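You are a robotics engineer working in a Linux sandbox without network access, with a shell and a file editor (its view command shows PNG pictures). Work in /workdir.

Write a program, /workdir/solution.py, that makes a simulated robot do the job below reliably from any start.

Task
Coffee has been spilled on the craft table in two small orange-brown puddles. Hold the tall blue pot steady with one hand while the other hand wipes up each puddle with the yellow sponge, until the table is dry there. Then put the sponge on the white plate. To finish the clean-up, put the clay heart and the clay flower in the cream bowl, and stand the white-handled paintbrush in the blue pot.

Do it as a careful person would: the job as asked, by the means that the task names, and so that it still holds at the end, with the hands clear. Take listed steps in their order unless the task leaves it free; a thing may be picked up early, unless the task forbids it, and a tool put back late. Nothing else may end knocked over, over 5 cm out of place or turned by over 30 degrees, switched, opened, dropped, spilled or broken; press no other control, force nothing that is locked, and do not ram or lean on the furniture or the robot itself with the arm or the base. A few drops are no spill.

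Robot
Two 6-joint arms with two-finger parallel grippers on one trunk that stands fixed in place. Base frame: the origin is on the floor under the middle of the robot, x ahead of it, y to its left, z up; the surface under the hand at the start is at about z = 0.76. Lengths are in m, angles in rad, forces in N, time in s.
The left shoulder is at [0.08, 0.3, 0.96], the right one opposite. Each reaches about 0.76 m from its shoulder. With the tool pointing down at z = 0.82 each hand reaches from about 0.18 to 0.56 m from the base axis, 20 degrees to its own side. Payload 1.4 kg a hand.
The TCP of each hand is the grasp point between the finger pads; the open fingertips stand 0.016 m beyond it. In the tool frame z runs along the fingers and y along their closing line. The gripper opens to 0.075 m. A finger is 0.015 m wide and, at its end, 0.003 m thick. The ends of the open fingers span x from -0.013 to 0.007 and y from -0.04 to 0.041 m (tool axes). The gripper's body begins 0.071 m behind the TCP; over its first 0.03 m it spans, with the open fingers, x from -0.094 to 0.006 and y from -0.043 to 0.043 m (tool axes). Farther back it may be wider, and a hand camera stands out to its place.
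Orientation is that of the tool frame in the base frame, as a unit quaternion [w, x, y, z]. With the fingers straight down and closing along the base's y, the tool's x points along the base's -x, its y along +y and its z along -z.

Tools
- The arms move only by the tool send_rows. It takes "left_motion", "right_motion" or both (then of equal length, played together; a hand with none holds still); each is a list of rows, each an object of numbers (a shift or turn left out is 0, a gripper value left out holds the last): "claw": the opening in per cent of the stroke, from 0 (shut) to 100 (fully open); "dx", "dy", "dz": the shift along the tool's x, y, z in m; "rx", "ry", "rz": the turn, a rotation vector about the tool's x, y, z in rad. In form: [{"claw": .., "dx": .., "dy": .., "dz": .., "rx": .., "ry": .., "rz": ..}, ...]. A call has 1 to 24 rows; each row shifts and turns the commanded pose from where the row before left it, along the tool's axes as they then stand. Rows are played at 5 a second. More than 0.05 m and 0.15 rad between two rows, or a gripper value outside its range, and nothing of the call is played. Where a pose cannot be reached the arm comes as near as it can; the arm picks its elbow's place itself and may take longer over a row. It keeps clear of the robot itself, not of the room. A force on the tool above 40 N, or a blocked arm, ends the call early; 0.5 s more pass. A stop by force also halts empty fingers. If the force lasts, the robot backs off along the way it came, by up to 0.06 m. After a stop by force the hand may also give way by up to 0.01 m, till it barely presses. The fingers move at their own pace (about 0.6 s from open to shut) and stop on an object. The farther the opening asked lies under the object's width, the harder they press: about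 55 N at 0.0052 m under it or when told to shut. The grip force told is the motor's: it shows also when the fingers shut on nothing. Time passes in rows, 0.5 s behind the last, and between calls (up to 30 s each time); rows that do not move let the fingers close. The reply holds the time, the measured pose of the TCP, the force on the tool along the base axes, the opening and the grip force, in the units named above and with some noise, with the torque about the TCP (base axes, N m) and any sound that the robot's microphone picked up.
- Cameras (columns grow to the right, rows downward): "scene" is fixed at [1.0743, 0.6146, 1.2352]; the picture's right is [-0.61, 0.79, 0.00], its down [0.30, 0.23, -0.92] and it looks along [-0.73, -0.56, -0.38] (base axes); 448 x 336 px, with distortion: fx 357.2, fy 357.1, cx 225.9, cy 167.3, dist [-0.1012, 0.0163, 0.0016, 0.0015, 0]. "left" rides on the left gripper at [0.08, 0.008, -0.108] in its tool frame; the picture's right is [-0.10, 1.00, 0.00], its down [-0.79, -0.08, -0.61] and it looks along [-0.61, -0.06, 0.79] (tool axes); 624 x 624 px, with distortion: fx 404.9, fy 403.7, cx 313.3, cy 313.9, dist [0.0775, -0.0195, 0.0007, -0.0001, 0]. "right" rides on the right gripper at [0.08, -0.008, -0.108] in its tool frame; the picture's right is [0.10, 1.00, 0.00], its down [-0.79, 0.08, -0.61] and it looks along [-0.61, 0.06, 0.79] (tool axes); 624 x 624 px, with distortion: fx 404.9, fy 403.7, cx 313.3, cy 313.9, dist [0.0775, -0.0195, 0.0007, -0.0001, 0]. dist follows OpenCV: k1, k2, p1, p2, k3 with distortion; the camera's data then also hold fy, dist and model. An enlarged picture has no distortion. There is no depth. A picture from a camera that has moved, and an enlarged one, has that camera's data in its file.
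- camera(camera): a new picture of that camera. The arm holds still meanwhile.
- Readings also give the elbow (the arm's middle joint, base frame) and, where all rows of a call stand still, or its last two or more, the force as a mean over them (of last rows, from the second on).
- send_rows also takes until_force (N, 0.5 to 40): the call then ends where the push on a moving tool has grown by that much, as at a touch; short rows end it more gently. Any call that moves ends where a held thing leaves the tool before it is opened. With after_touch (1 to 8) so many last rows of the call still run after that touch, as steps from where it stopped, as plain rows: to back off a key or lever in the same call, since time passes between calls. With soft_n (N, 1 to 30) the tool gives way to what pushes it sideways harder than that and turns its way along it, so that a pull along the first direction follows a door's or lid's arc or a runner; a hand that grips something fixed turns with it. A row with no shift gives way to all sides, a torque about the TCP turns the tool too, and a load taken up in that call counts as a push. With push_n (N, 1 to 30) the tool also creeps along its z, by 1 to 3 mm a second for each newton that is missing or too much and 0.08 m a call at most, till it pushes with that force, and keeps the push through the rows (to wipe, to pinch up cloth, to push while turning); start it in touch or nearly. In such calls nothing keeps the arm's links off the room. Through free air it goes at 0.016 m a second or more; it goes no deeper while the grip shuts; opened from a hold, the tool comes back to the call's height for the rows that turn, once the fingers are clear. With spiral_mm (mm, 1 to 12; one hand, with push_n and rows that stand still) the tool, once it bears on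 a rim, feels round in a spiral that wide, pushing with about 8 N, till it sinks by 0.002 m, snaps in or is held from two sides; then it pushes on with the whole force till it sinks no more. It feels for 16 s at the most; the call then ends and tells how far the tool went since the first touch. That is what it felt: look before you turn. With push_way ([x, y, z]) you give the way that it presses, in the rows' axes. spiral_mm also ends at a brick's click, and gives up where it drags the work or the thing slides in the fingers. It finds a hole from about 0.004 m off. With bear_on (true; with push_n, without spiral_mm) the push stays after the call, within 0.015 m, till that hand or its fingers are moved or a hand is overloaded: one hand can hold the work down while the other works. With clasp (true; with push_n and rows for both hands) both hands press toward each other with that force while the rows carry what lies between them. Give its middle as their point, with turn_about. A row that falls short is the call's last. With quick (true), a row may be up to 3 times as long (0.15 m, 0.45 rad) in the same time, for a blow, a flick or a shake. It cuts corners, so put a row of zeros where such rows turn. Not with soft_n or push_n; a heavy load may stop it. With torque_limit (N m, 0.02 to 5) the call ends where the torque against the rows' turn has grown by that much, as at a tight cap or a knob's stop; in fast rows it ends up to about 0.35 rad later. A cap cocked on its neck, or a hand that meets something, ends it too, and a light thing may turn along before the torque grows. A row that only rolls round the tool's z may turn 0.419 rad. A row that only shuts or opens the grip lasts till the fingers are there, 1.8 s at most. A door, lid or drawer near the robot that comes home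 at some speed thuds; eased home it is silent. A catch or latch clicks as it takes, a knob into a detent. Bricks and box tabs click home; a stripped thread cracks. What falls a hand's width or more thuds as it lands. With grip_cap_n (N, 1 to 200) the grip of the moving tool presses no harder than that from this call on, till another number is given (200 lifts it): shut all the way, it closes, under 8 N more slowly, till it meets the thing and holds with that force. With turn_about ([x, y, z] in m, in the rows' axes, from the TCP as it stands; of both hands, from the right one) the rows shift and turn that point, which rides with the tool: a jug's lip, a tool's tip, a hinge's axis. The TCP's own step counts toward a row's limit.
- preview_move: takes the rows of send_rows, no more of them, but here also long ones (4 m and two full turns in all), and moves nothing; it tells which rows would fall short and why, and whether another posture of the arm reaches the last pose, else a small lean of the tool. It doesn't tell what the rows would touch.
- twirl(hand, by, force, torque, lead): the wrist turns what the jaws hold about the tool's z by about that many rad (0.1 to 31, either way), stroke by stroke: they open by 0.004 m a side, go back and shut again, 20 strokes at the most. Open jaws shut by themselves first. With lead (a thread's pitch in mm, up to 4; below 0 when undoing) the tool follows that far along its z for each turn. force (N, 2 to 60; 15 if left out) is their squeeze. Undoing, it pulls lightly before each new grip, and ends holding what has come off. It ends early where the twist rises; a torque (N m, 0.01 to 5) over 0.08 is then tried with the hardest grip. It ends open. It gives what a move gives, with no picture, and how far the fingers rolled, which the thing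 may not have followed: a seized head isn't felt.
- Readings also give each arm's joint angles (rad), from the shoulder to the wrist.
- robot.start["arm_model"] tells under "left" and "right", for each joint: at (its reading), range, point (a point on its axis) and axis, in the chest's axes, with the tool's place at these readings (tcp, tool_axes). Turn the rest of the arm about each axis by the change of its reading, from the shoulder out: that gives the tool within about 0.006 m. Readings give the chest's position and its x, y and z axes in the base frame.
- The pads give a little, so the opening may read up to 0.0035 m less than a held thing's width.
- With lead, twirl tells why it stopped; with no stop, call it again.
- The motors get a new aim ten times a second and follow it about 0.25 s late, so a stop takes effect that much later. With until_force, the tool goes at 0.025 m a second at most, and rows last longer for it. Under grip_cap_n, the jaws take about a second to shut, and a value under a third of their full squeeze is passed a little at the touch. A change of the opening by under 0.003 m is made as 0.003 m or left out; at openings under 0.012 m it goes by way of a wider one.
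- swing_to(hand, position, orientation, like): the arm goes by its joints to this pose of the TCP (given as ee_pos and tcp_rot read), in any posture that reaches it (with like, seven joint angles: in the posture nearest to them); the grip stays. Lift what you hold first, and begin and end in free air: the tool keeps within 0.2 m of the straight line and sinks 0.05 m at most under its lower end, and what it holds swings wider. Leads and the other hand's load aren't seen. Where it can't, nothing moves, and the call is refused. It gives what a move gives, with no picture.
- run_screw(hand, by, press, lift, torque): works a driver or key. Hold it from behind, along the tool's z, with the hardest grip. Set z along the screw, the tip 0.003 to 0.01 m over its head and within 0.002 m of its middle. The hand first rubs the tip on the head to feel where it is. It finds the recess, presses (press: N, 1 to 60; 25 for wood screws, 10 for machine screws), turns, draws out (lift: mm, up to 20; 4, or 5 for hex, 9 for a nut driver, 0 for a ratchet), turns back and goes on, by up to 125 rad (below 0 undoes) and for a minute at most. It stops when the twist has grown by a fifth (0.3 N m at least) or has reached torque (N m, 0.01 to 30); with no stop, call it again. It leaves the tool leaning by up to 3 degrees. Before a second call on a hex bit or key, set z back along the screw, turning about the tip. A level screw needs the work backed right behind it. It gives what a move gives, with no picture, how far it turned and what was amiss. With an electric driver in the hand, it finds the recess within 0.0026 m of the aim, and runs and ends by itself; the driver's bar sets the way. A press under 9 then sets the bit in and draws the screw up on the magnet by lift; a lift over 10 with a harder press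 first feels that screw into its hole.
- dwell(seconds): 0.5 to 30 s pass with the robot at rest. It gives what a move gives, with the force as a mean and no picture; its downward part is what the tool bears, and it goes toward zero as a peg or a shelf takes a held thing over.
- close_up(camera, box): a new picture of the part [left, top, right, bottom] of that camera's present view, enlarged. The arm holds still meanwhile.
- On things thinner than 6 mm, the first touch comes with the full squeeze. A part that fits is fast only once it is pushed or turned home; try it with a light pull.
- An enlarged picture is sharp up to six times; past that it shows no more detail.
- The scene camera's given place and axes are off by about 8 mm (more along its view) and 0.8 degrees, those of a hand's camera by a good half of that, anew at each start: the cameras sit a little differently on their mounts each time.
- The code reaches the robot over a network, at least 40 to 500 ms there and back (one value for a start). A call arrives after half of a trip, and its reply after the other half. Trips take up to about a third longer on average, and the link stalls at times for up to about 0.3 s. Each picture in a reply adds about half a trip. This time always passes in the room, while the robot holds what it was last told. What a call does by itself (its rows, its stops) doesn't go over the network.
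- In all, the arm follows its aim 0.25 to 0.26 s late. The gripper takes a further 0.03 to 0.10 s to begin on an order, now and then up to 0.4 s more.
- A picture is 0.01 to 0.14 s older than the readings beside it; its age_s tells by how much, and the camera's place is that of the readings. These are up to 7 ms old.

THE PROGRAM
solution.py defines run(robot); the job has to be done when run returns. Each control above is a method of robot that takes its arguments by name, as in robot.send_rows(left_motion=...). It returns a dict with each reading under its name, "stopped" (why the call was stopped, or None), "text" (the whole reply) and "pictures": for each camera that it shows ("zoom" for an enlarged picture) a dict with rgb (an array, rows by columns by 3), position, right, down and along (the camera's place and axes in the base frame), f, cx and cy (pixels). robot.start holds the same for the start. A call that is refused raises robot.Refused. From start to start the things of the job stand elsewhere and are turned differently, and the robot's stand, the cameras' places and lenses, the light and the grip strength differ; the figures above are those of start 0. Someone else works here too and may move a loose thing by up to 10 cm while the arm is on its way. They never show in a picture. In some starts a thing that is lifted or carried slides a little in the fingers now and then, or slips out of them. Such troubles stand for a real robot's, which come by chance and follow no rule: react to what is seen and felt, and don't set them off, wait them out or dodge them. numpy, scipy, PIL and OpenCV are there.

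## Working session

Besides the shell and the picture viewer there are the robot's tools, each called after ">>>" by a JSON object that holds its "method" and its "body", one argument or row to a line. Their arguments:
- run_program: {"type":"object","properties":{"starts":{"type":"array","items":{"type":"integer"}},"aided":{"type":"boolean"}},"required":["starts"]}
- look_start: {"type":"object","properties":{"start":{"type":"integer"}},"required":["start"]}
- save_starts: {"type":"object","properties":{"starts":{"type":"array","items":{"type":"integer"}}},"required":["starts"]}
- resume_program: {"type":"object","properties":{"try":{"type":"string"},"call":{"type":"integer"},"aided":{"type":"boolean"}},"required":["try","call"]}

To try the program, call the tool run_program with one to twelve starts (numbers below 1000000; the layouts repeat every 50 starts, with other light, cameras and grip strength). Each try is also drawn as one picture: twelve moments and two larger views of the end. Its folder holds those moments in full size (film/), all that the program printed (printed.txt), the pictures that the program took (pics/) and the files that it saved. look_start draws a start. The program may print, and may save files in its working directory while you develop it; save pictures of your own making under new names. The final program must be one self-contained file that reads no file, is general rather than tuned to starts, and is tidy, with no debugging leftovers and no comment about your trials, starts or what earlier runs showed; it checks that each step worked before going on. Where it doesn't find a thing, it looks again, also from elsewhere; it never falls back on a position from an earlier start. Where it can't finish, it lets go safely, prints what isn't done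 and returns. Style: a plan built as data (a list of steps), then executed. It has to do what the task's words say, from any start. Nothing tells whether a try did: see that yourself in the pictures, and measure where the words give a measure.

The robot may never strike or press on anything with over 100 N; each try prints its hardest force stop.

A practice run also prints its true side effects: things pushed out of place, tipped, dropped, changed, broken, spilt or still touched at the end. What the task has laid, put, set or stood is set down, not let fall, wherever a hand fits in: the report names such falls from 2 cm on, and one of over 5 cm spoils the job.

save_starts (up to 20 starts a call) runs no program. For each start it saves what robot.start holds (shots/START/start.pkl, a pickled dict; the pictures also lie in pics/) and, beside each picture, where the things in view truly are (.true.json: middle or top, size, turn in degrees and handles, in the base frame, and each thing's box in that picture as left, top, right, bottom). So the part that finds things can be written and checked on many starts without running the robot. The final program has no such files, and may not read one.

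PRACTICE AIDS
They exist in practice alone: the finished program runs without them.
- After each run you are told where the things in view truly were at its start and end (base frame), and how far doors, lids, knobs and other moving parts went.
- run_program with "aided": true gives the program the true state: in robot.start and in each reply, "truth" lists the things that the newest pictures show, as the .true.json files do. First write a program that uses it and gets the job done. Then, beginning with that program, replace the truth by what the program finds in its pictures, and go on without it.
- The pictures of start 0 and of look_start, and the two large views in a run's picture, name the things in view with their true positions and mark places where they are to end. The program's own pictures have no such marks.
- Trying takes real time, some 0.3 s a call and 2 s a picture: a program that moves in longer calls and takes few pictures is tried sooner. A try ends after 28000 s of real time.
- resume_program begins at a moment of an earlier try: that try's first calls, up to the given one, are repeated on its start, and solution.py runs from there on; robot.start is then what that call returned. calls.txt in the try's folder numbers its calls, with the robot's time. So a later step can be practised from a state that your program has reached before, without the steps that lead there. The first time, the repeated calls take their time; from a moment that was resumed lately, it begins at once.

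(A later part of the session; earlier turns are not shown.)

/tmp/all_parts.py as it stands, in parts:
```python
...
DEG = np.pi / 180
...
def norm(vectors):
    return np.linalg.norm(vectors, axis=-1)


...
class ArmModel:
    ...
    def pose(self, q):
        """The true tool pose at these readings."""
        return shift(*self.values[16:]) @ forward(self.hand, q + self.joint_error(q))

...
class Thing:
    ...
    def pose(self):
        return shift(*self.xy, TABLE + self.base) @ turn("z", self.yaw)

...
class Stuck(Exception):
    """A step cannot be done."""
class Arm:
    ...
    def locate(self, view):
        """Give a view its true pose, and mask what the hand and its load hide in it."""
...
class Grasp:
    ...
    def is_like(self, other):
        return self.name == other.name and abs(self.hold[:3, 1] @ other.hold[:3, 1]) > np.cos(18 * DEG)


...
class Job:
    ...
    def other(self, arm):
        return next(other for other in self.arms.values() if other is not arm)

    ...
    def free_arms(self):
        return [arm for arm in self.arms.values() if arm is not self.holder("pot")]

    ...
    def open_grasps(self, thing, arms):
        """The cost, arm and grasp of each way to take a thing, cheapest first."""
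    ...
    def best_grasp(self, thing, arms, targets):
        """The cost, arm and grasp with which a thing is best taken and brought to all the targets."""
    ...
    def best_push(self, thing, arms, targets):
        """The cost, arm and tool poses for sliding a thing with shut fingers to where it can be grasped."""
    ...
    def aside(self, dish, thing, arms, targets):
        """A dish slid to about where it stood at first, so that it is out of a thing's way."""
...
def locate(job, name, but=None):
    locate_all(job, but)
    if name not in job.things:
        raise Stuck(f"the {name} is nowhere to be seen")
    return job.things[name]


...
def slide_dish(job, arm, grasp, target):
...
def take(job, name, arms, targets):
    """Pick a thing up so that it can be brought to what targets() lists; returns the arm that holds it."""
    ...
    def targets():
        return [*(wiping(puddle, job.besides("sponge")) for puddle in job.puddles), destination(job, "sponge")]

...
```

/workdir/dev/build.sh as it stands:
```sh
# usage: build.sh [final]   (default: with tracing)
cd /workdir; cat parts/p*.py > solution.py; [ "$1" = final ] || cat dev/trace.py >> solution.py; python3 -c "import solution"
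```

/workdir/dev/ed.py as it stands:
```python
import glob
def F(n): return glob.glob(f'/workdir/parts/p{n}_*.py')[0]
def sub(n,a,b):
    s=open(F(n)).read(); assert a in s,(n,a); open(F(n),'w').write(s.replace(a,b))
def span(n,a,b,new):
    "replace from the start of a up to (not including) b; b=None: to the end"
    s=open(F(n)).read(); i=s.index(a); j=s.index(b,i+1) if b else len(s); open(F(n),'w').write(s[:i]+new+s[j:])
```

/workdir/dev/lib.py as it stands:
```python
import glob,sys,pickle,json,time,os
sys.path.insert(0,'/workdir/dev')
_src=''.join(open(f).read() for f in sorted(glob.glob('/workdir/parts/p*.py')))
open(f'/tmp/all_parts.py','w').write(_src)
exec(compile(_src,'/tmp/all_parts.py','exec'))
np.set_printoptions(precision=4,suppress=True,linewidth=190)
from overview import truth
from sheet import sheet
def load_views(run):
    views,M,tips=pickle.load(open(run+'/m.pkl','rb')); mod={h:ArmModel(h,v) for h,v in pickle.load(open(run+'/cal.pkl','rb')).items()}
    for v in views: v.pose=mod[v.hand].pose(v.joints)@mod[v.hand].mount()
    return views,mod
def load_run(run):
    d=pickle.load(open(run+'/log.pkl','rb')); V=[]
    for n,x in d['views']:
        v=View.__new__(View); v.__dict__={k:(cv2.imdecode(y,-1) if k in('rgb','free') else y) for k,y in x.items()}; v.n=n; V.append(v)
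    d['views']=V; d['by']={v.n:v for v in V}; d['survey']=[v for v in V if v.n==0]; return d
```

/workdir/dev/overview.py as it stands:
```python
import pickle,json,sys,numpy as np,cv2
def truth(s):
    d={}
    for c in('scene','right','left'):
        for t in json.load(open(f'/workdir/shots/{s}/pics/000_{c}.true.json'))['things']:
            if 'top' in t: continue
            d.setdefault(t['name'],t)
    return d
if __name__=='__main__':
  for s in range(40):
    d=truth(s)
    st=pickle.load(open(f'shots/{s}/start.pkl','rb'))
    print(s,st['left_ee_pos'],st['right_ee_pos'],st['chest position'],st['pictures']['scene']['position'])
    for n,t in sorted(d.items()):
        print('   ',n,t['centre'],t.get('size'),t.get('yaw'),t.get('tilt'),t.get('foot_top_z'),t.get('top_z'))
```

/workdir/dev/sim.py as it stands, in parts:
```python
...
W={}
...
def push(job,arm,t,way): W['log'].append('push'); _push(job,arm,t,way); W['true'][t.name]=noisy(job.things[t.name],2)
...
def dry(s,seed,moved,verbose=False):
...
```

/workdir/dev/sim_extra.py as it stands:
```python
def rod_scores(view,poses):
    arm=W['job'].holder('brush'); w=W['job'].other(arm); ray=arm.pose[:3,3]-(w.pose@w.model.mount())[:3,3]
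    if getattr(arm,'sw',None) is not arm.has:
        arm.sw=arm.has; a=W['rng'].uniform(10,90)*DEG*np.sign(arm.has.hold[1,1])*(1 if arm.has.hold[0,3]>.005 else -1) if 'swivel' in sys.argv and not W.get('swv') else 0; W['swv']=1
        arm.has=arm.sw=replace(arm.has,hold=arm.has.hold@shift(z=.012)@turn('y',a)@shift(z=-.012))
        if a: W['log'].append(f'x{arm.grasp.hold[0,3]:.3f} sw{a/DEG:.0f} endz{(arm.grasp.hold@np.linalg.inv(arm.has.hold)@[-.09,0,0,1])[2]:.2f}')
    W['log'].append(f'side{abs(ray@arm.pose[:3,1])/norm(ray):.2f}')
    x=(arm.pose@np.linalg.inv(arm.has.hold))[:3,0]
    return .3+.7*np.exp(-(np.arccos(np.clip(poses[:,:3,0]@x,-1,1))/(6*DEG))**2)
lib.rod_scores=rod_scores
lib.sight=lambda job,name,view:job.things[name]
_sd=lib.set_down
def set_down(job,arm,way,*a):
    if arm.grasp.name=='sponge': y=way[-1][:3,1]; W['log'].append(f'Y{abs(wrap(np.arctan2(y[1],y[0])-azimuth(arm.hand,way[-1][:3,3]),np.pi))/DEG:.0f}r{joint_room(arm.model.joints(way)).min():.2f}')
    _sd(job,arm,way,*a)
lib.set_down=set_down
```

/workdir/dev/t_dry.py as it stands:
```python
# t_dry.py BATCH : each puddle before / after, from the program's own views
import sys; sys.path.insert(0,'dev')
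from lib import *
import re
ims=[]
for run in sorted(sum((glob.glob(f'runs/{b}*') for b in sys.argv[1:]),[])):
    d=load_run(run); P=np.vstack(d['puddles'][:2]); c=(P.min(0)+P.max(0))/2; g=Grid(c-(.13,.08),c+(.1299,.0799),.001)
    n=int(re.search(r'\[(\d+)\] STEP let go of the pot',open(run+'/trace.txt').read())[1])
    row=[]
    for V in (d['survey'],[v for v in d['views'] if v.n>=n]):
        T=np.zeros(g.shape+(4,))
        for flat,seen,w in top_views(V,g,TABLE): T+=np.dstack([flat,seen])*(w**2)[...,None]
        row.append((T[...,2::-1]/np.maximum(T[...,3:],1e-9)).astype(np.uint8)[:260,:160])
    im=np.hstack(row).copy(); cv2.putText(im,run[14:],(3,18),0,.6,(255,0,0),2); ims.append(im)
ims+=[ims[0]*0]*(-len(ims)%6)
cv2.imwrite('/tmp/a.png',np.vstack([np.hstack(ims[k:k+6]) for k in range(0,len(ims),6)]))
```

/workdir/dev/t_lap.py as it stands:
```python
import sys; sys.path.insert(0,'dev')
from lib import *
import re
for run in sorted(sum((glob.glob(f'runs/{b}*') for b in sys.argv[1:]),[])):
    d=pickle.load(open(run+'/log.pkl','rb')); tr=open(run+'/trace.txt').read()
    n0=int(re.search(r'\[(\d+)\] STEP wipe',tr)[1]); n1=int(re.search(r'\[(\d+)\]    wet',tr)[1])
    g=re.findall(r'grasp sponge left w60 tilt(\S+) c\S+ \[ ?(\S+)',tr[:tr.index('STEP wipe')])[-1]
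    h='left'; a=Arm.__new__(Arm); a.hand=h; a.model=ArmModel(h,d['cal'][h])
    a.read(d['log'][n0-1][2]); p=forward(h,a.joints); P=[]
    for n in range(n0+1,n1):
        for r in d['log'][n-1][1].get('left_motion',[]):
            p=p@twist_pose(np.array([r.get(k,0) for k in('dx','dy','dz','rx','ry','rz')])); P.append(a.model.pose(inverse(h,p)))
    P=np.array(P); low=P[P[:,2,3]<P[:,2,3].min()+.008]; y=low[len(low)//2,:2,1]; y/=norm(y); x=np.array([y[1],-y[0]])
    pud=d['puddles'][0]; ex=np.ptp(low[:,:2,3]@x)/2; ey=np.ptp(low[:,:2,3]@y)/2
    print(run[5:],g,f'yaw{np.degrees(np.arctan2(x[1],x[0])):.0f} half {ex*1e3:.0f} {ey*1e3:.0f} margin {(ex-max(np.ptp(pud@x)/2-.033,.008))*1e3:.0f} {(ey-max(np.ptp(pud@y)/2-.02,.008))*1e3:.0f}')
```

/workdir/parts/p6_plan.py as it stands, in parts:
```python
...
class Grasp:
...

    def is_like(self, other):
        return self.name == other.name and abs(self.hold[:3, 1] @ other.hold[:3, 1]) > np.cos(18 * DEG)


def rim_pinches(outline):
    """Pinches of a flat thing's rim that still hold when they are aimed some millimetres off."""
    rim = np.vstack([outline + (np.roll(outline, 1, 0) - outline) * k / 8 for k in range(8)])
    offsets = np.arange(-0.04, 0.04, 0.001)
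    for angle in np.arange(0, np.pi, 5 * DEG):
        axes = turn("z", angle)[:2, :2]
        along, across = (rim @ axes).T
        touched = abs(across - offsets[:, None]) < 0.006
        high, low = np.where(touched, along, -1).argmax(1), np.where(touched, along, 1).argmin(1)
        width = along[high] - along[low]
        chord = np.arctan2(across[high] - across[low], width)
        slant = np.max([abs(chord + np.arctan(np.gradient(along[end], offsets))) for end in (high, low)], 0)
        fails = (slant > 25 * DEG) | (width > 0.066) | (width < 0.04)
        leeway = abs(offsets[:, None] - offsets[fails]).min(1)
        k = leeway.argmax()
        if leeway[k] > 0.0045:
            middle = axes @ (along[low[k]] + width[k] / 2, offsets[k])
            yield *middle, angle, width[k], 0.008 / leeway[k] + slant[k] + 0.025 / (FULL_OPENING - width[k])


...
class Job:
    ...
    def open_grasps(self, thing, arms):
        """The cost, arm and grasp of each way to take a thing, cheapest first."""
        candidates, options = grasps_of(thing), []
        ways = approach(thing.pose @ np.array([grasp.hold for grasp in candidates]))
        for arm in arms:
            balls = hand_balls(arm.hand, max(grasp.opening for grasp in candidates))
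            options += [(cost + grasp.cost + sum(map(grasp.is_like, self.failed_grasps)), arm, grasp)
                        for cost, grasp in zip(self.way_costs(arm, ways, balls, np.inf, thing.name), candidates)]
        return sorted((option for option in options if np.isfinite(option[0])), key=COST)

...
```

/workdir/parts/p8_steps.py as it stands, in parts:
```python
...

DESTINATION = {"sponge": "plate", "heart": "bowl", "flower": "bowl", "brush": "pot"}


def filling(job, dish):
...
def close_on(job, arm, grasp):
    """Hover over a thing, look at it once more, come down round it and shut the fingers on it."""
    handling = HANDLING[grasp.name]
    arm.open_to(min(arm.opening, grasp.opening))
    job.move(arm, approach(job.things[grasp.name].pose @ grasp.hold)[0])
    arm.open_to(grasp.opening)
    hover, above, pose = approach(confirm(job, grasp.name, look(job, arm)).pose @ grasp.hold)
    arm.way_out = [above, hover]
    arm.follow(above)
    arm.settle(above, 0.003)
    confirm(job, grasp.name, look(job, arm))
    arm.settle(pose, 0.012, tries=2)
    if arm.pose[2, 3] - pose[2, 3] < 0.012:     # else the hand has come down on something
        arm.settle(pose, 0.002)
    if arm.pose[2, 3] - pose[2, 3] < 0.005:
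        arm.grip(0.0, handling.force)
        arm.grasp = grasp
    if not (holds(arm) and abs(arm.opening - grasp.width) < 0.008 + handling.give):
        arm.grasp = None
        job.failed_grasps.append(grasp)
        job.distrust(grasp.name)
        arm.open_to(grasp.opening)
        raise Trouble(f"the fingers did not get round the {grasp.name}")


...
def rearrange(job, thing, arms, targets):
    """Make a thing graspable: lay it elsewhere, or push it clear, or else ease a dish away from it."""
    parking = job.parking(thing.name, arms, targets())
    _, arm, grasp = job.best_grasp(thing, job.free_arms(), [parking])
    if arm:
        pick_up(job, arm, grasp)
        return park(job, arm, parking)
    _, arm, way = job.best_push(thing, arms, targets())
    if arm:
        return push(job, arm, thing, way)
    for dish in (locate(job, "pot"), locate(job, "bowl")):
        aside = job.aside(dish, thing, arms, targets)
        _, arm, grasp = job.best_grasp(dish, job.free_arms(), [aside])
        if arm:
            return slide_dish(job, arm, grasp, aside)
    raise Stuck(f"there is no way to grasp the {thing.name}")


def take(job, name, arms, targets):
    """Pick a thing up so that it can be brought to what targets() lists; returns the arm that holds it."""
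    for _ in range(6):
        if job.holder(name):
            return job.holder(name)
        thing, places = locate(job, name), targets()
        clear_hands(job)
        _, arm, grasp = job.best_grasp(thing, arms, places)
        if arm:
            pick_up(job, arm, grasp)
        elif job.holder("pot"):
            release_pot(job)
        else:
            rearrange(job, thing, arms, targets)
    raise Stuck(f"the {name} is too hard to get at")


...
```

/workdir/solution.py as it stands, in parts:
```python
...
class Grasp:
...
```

```bash
cd /workdir && sed -i "s/cal=re.search(r'cal miss (\\\\S+)',tr)\[1\]/cal=(re.search(r'cal miss (\\\\S+)',tr) or '??')[1]/" dev/t_stop.py && python dev/t_stop.py 027
```

```text
heart 172 [-1.    0.    2.15  3.89  4.2  15.2 ]
   4.3 027_start156 94 right 40 1 2.1 0.0543 1.52 [0.68, -0.27]
   4.3 027_start173 103 right 30 1 1.2 0.0544 1.45 [0.63, -0.23]
   4.5 038_start274 93 right 40 1 0.8 0.0544 1.45 [0.68, -0.27]
   4.5 041_start319 96 right 45 1 0.8 0.0503 1.63 [0.63, -0.28]
   4.5 041_start321 112 right 30 2 2.5 0.0542 1.41 [0.64, -0.18]
   4.7 029_start183 98 right 45 1 3.2 0.05 1.33 [0.68, -0.26]
   6.7 034_start219 96 right 45 4 5.1 0.0503 1.44 [0.63, -0.28]
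   15.2 032_start184 106 right 20 1 2.0 None 1.71 [0.58, -0.22]
  empty []
flower 189 [-1.4  0.1  1.8  3.5  4.1 19.2]
   4.8 037_start268 156 right 25 4 4.7 0.053 1.39 [0.43, 0.05]
   5.0 033_start213 156 right 30 4 2.1 0.0526 1.38 [0.52, 0.02]
   5.2 032_start213 153 right 30 4 4.6 0.0526 1.39 [0.52, 0.02]
   5.2 039_start301 148 right 20 4 -0.2 0.0585 1.42 [0.59, -0.17]
   10.9 042_start329 155 right 25 4 9.3 None 1.25 [0.62, -0.15]
   16.1 032_start187 127 right 40 1 1.5 None 1.46 [0.63, -0.07]
   17.9 033_start116 152 right 35 1 1.8 None 1.26 [0.66, -0.15]
   19.2 028_start154 127 right 30 1 2.2 None 1.41 [0.61, -0.12]
  empty [(np.float64(3.2), '027_start153', 165, 'right', '40', 1, 1.3, 0.0, '1.65', [0.56, -0.0])]
brush 195 [-1.1   1.97  3.7   5.16  7.3  14.2 ]
   5.1 029_start182 152 right 0 4 8.7 0.0061 1.67 [0.36, -0.15]
   5.1 035_start232 157 right 0 4 7.5 0.0061 1.52 [0.36, -0.16]
   5.2 035_start229 177 right 20 4 6.7 0.0055 1.32 [0.53, -0.18]
   5.2 041_start319 172 right 45 4 3.7 0.0053 1.63 [0.41, -0.27]
   5.4 039_start284 169 right -5 4 10.0 0.006 1.46 [0.34, -0.16]
   5.5 027_start153 214 right 25 4 13.2 0.0061 1.65 [0.36, -0.2]
   5.5 035_start234 154 right -20 4 7.9 0.0062 1.52 [0.33, -0.15]
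   5.7 036_start253 158 right 25 4 8.2 0.006 1.73 [0.38, -0.2]
   5.7 039_start303 157 right 25 4 11.5 0.006 1.68 [0.36, -0.2]
   7.0 042_start334 206 right -20 4 11.6 None 1.58 [0.33, -0.15]
   7.2 042_start334 224 right -20 4 10.2 None 1.58 [0.33, -0.15]
   7.3 042_start334 169 right -20 4 10.1 None 1.58 [0.33, -0.14]
   7.3 042_start334 242 right -20 4 10.3 None 1.58 [0.33, -0.15]
   7.3 042_start334 260 right -20 4 9.1 None 1.58 [0.33, -0.15]
   7.3 042_start334 278 right -20 4 10.0 None 1.58 [0.33, -0.15]
   7.3 042_start334 296 right -20 4 10.6 None 1.58 [0.34, -0.15]
   7.4 042_start334 188 right -20 4 9.4 None 1.58 [0.33, -0.15]
   10.0 042_start328 183 right 10 4 11.8 None 1.55 [0.42, -0.26]
   10.3 039_start278 175 right 10 4 10.0 None 1.38 [0.42, -0.26]
   10.8 032_start228 175 right 10 4 10.7 None 1.5 [0.42, -0.26]
   10.9 038_start278 167 right 10 4 11.2 None 1.35 [0.42, -0.26]
   14.2 029_start178 170 right 10 1 8.4 None 1.47 [0.42, -0.26]
  empty []
```

```bash
cd /workdir && python - <<'E'
import sys; sys.path.insert(0,'dev')
from ed import *
sub(8,'''    if arm.pose[2, 3] - pose[2, 3] < 0.005:
''','''    failures = sum(failed.name == grasp.name for failed in job.failed_grasps)
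    if arm.pose[2, 3] - pose[2, 3] < 0.006 + 0.002 * min(failures, 3):      # the table may be met a little early
''')
span(6,'    def is_like(self, other):','\n\ndef rim_pinches','''    def likeness(self, other):
        """0 unless both close the same way on the same thing; most if they also pinch the same spot."""
        alike = self.name == other.name and abs(self.hold[:3, 1] @ other.hold[:3, 1]) > np.cos(18 * DEG)
        return alike * (1.5 if norm(self.hold[:2, 3] - other.hold[:2, 3]) < 0.012 else 1.0)
''')
sub(6,'grasp.is_like','grasp.likeness')
E
grep -n is_like parts/*.py dev/*.py; export OMP_NUM_THREADS=1 OPENBLAS_NUM_THREADS=1; cat > /tmp/t.py <<'E'
import sys; sys.path.insert(0,'dev'); sys.argv=['x']
import sim, lib
from lib import *
_r=lib.rearrange
def r(job,t,arms,targets):
    print('rearr',{n:(t.xy.round(3).tolist(),round(t.yaw/DEG)) for n,t in job.things.items()},job.bare)
    print(' open',len(job.open_grasps(t,arms)),'push',job.best_push(t,arms,targets())[0],'aside',job.aside(job.things['pot'],t,arms,targets).costs.round(1))
    _r(job,t,arms,targets)
lib.rearrange=r
sim.dry(38,72,False,True)
E
timeout 500 python /tmp/t.py
```

```text
rearr {'pot': ([0.565, -0.092], 0), 'bowl': ([0.599, -0.423], 0), 'plate': ([0.553, 0.412], 0), 'flower': ([0.655, -0.131], -14), 'brush': ([0.604, -0.298], 0)} (np.float64(0.395), np.float64(0.712))
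 open 0 push 12.858182093700256 aside [inf inf inf inf 7.3 7.3 5.7 5.5 5.1 5.3 5.  5.3 5.  5.3 5.3 5.3 5.9 5.9 inf inf inf inf inf inf]
rearr {'pot': ([0.565, -0.092], 0), 'bowl': ([0.599, -0.423], 0), 'plate': ([0.553, 0.412], 0), 'flower': ([0.696, -0.098], -16), 'brush': ([0.604, -0.298], 0)} (np.float64(0.395), np.float64(0.712))
 open 0 push inf aside [inf inf inf inf inf inf inf inf inf inf inf inf inf inf inf inf inf inf inf inf inf inf inf inf]
put the clay flower in the bowl: there is no way to grasp the flower
rearr {'pot': ([0.565, -0.092], 0), 'bowl': ([0.599, -0.423], 0), 'plate': ([0.553, 0.412], 0), 'flower': ([0.696, -0.098], -16), 'brush': ([0.604, -0.298], 0)} (np.float64(0.395), np.float64(0.712))
 open 47 push 3.310286397659749 aside [inf inf inf inf inf inf inf inf inf inf inf inf inf inf inf inf inf inf inf inf inf inf inf inf]
38 72 FAIL 188 22s spL45 poR30 Y77r1.18 heR40 push brR30 brR0 side0.95 
```

```bash
cd /workdir && export OMP_NUM_THREADS=1 OPENBLAS_NUM_THREADS=1; cat > dev/t_rearr.py <<'E'
import sys; sys.path.insert(0,'dev'); A=sys.argv[1:]; sys.argv=['x']
import sim, lib
from lib import *
_r=lib.rearrange
def r(job,t,arms,targets):
    if t.name!='brush':
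        pot=job.things['pot']
        sim.W['log'].append(f"[P{job.best_push(t,arms,targets())[0]:.1f} A{job.best_grasp(pot,job.free_arms(),[job.aside(pot,t,arms,targets)])[0]:.1f}]")
    _r(job,t,arms,targets)
lib.rearrange=r
for seed in range(int(A[0]),int(A[1])):
    for s in (16,21,22,28,38,30): sim.dry(s,seed,False)
E
(timeout 560 python dev/t_rearr.py 80 86 > /tmp/s1.txt & timeout 560 python dev/t_rearr.py 86 92 > /tmp/s2.txt; wait); cat /tmp/s1.txt /tmp/s2.txt | grep "\[P" | sed -E 's/spL.*heR[0-9]+//; s/side.*//' | sort -n
```

```text
16 80 ok 198 19s  [Pinf A5.7] poR30 flR40 brR0 
16 81 ok 201 17s  [Pinf A5.9] poR30 flR40 brR0 
16 82 ok 201 21s  [Pinf A5.6] poR30 flR40 brR-5 
16 83 ok 197 18s  [Pinf A5.7] poR30 flR40 brR0 
16 84 ok 202 18s  [Pinf A5.9] poR30 flR40 brR0 
16 86 ok 201 18s  [Pinf A5.7] poR30 flR40 brR0 
16 87 ok 197 19s  [Pinf A5.5] poR30 flR35 brR-5 
16 88 ok 197 15s  [Pinf A6.0] poR30 flR40 brR0 
16 89 ok 200 16s  [Pinf A6.0] poR35 flR40 brR0 
16 90 ok 200 17s  [Pinf A5.7] poR30 flR40 brR0 
21 80 ok 201 25s  [P7.2 A5.3] push flR25 brR10 
21 81 ok 201 24s  [P8.6 A5.4] push flR30 brR0 
21 82 ok 199 25s  [P7.0 A4.9] push flR40 brR10 
21 84 ok 201 30s  [P7.0 A4.8] push flR40 brR10 
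21 86 ok 200 25s  [P9.8 A5.1] push flR30 brR0 
21 88 ok 211 21s  [P7.8 A4.9] flL45 flR25 brR5 
21 89 ok 197 27s  [P6.9 A4.9] push flR40 brR10 
21 90 ok 201 28s  [P7.0 A5.0] push flR40 brR10 
22 80 ok 198 18s  [P8.0 A5.2] push flR40 brR-5 
22 81 ok 193 15s  [P7.8 A5.4] push flR40 brR-5 
22 82 ok 192 17s  [P8.8 A5.6] push flR40 brR-5 
22 83 ok 195 16s  [P8.3 A5.4] push flR40 brR-5 
22 84 ok 194 18s  [P7.9 A5.8] push flR40 brR-5 
22 86 ok 195 14s  [P8.5 A5.6] push flR40 brR-5 
22 87 ok 193 15s  [P8.8 A5.6] push flR45 brR-5 
22 88 ok 193 15s  [P7.9 A5.3] push flR40 brR-5 
22 90 ok 193 14s  [P8.4 A5.3] push flR40 brR-5 
28 80 ok 196 21s  [P9.0 A5.1] push flR20 brR5 
28 81 ok 194 22s  [P11.9 A4.9] push flR30 brR5 
28 82 ok 199 23s  [Pinf A5.0] poR15 flR25 brR10 
28 83 ok 201 21s  [Pinf A5.1] poR15 flR25 brR10 
28 84 ok 195 25s  [P8.4 A5.0] push flR20 brR5 
28 86 ok 199 22s  [Pinf A4.8] poR15 flR25 brR10 
28 87 ok 198 23s  [Pinf A4.9] poR15 flR25 brR10 
28 88 ok 197 19s  [Pinf A5.3] poR20 flR25 brR15 
28 89 ok 196 20s  [Pinf A5.0] poR15 flR30 brR15 
28 90 ok 194 22s  [P8.7 A5.0] push flR20 brR5 
30 80 ok 191 30s  [P7.8 A4.6] push flR20 brR0 
30 81 ok 191 28s  [P7.8 A4.5] push flR20 brR0 
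30 82 ok 190 25s  [P7.6 A4.5] push flR25 brR0 
30 87 ok 192 26s  [P8.0 A4.6] push flR25 brR0 
30 88 ok 193 25s  [P8.3 A4.5] push flR20 brR0 
30 89 ok 190 27s  [P7.6 A4.5] push flR20 brR0 
30 90 ok 193 31s  [P7.5 A4.7] push flR20 brR0 
38 90 FAIL 190 31s  [P12.9 A5.1] push [Pinf Ainf] brR30 brR0 
```

```bash
cd /workdir && python - <<'E'
import sys; sys.path.insert(0,'dev')
from ed import *
span(8,'    _, arm, way = job.best_push(thing, arms, targets())','\n\ndef take(','''    cost, pusher, way = job.best_push(thing, arms, targets())
    if cost > DOUBTFUL_PUSH:
        for dish in (locate(job, "pot"), locate(job, "bowl")):
            aside = job.aside(dish, thing, arms, targets)
            _, arm, grasp = job.best_grasp(dish, job.free_arms(), [aside])
            if arm:
                return slide_dish(job, arm, grasp, aside)
    if not pusher:
        raise Stuck(f"there is no way to grasp the {thing.name}")
    return push(job, pusher, thing, way)
''')
sub(8,'''"flower": "bowl", "brush": "pot"}
''','''"flower": "bowl", "brush": "pot"}
DOUBTFUL_PUSH = 9.5     # a push that costs more may well leave the thing out of reach
''')
E
sh dev/build.sh; awk 'length>120{print FILENAME": "FNR": "length}' parts/*.py; export OMP_NUM_THREADS=1 OPENBLAS_NUM_THREADS=1; (timeout 550 python dev/sim.py 72 40 > /tmp/s1.txt &  timeout 550 python dev/sim.py 74 36 moved > /tmp/s2.txt; wait); cut -c1-220 /tmp/s1.txt /tmp/s2.txt | grep -v -E "^[0-9]+ 7[234] ok [0-9]+ [0-9]+s[^{]*$"; grep -c " ok " /tmp/s1.txt /tmp/s2.txt; grep "^38" /tmp/s1.txt; python dev/t_dry.py 042; python dev/t_lap.py 042
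```

```text
10 74 ok 224 31s spL40 poR15 <pot [ 0.48 -0.11]>[ 0.47 -0.05]> Y81r0.69 poR15 spL40 poR15 Y76r1.17 heR30 flR30 brR-10 side0.87 {'hold the pot steady: no hold on the pot leaves room to wipe': 1}
27 74 ok 228 38s spL40 poR15 <pot [ 0.47 -0.18]>[ 0.46 -0.08]> Y5r0.33 poR15 spL40 poR15 Y86r0.98 heR25 flR20 brR40 side0.71 {'hold the pot steady: no hold on the pot leaves room to wipe': 1}
/tmp/s1.txt:40
/tmp/s2.txt:36
38 72 ok 222 17s spL45 poR30 Y77r1.18 heR40 poR30 flR45 brR30 brR0 side0.95 
042_start327 ('45', '-0.004') yaw-80 half 28 39 margin 20 20
042_start328 ('40', '0.005') yaw-60 half 28 38 margin 20 20
042_start329 ('45', '-0.004') yaw-81 half 20 32 margin 12 12
042_start330 ('45', '-0.004') yaw-70 half 28 39 margin 20 20
042_start331 ('40', '0.005') yaw-80 half 20 31 margin 12 12
042_start332 ('35', '-0.005') yaw-110 half 20 29 margin 12 12
042_start333 ('45', '-0.016') yaw-20 half 28 36 margin 20 20
042_start334 ('30', '-0.005') yaw-90 half 28 38 margin 20 20
042_start335 ('35', '-0.005') yaw-91 half 20 31 margin 12 12
042_start336 ('40', '-0.005') yaw-80 half 28 39 margin 20 20
042_start337 ('35', '-0.005') yaw-80 half 28 39 margin 20 20
042_start338 ('45', '-0.004') yaw-70 half 20 31 margin 12 12
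```

View /tmp/a.png

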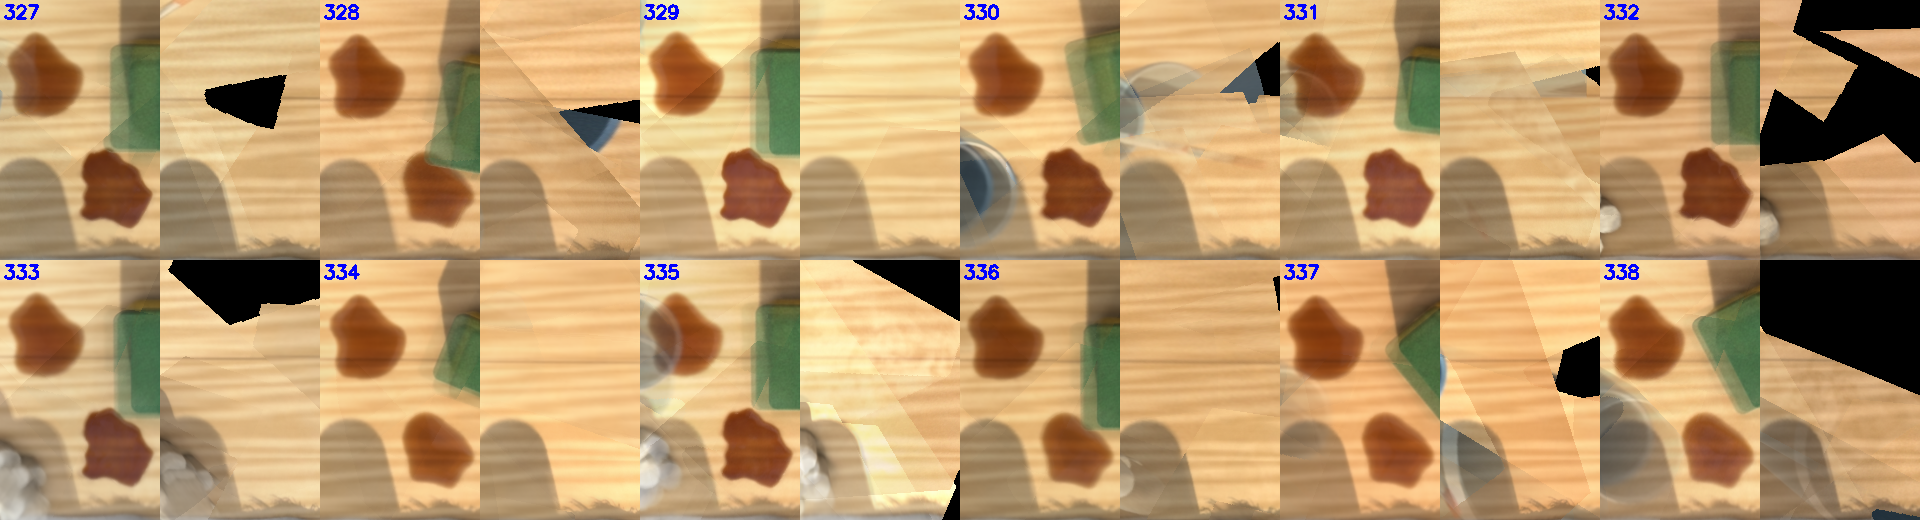

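```bash
cd /workdir && sh dev/build.sh && grep -c "DOUBTFUL_PUSH\|likeness" solution.py
```

```text
4
```

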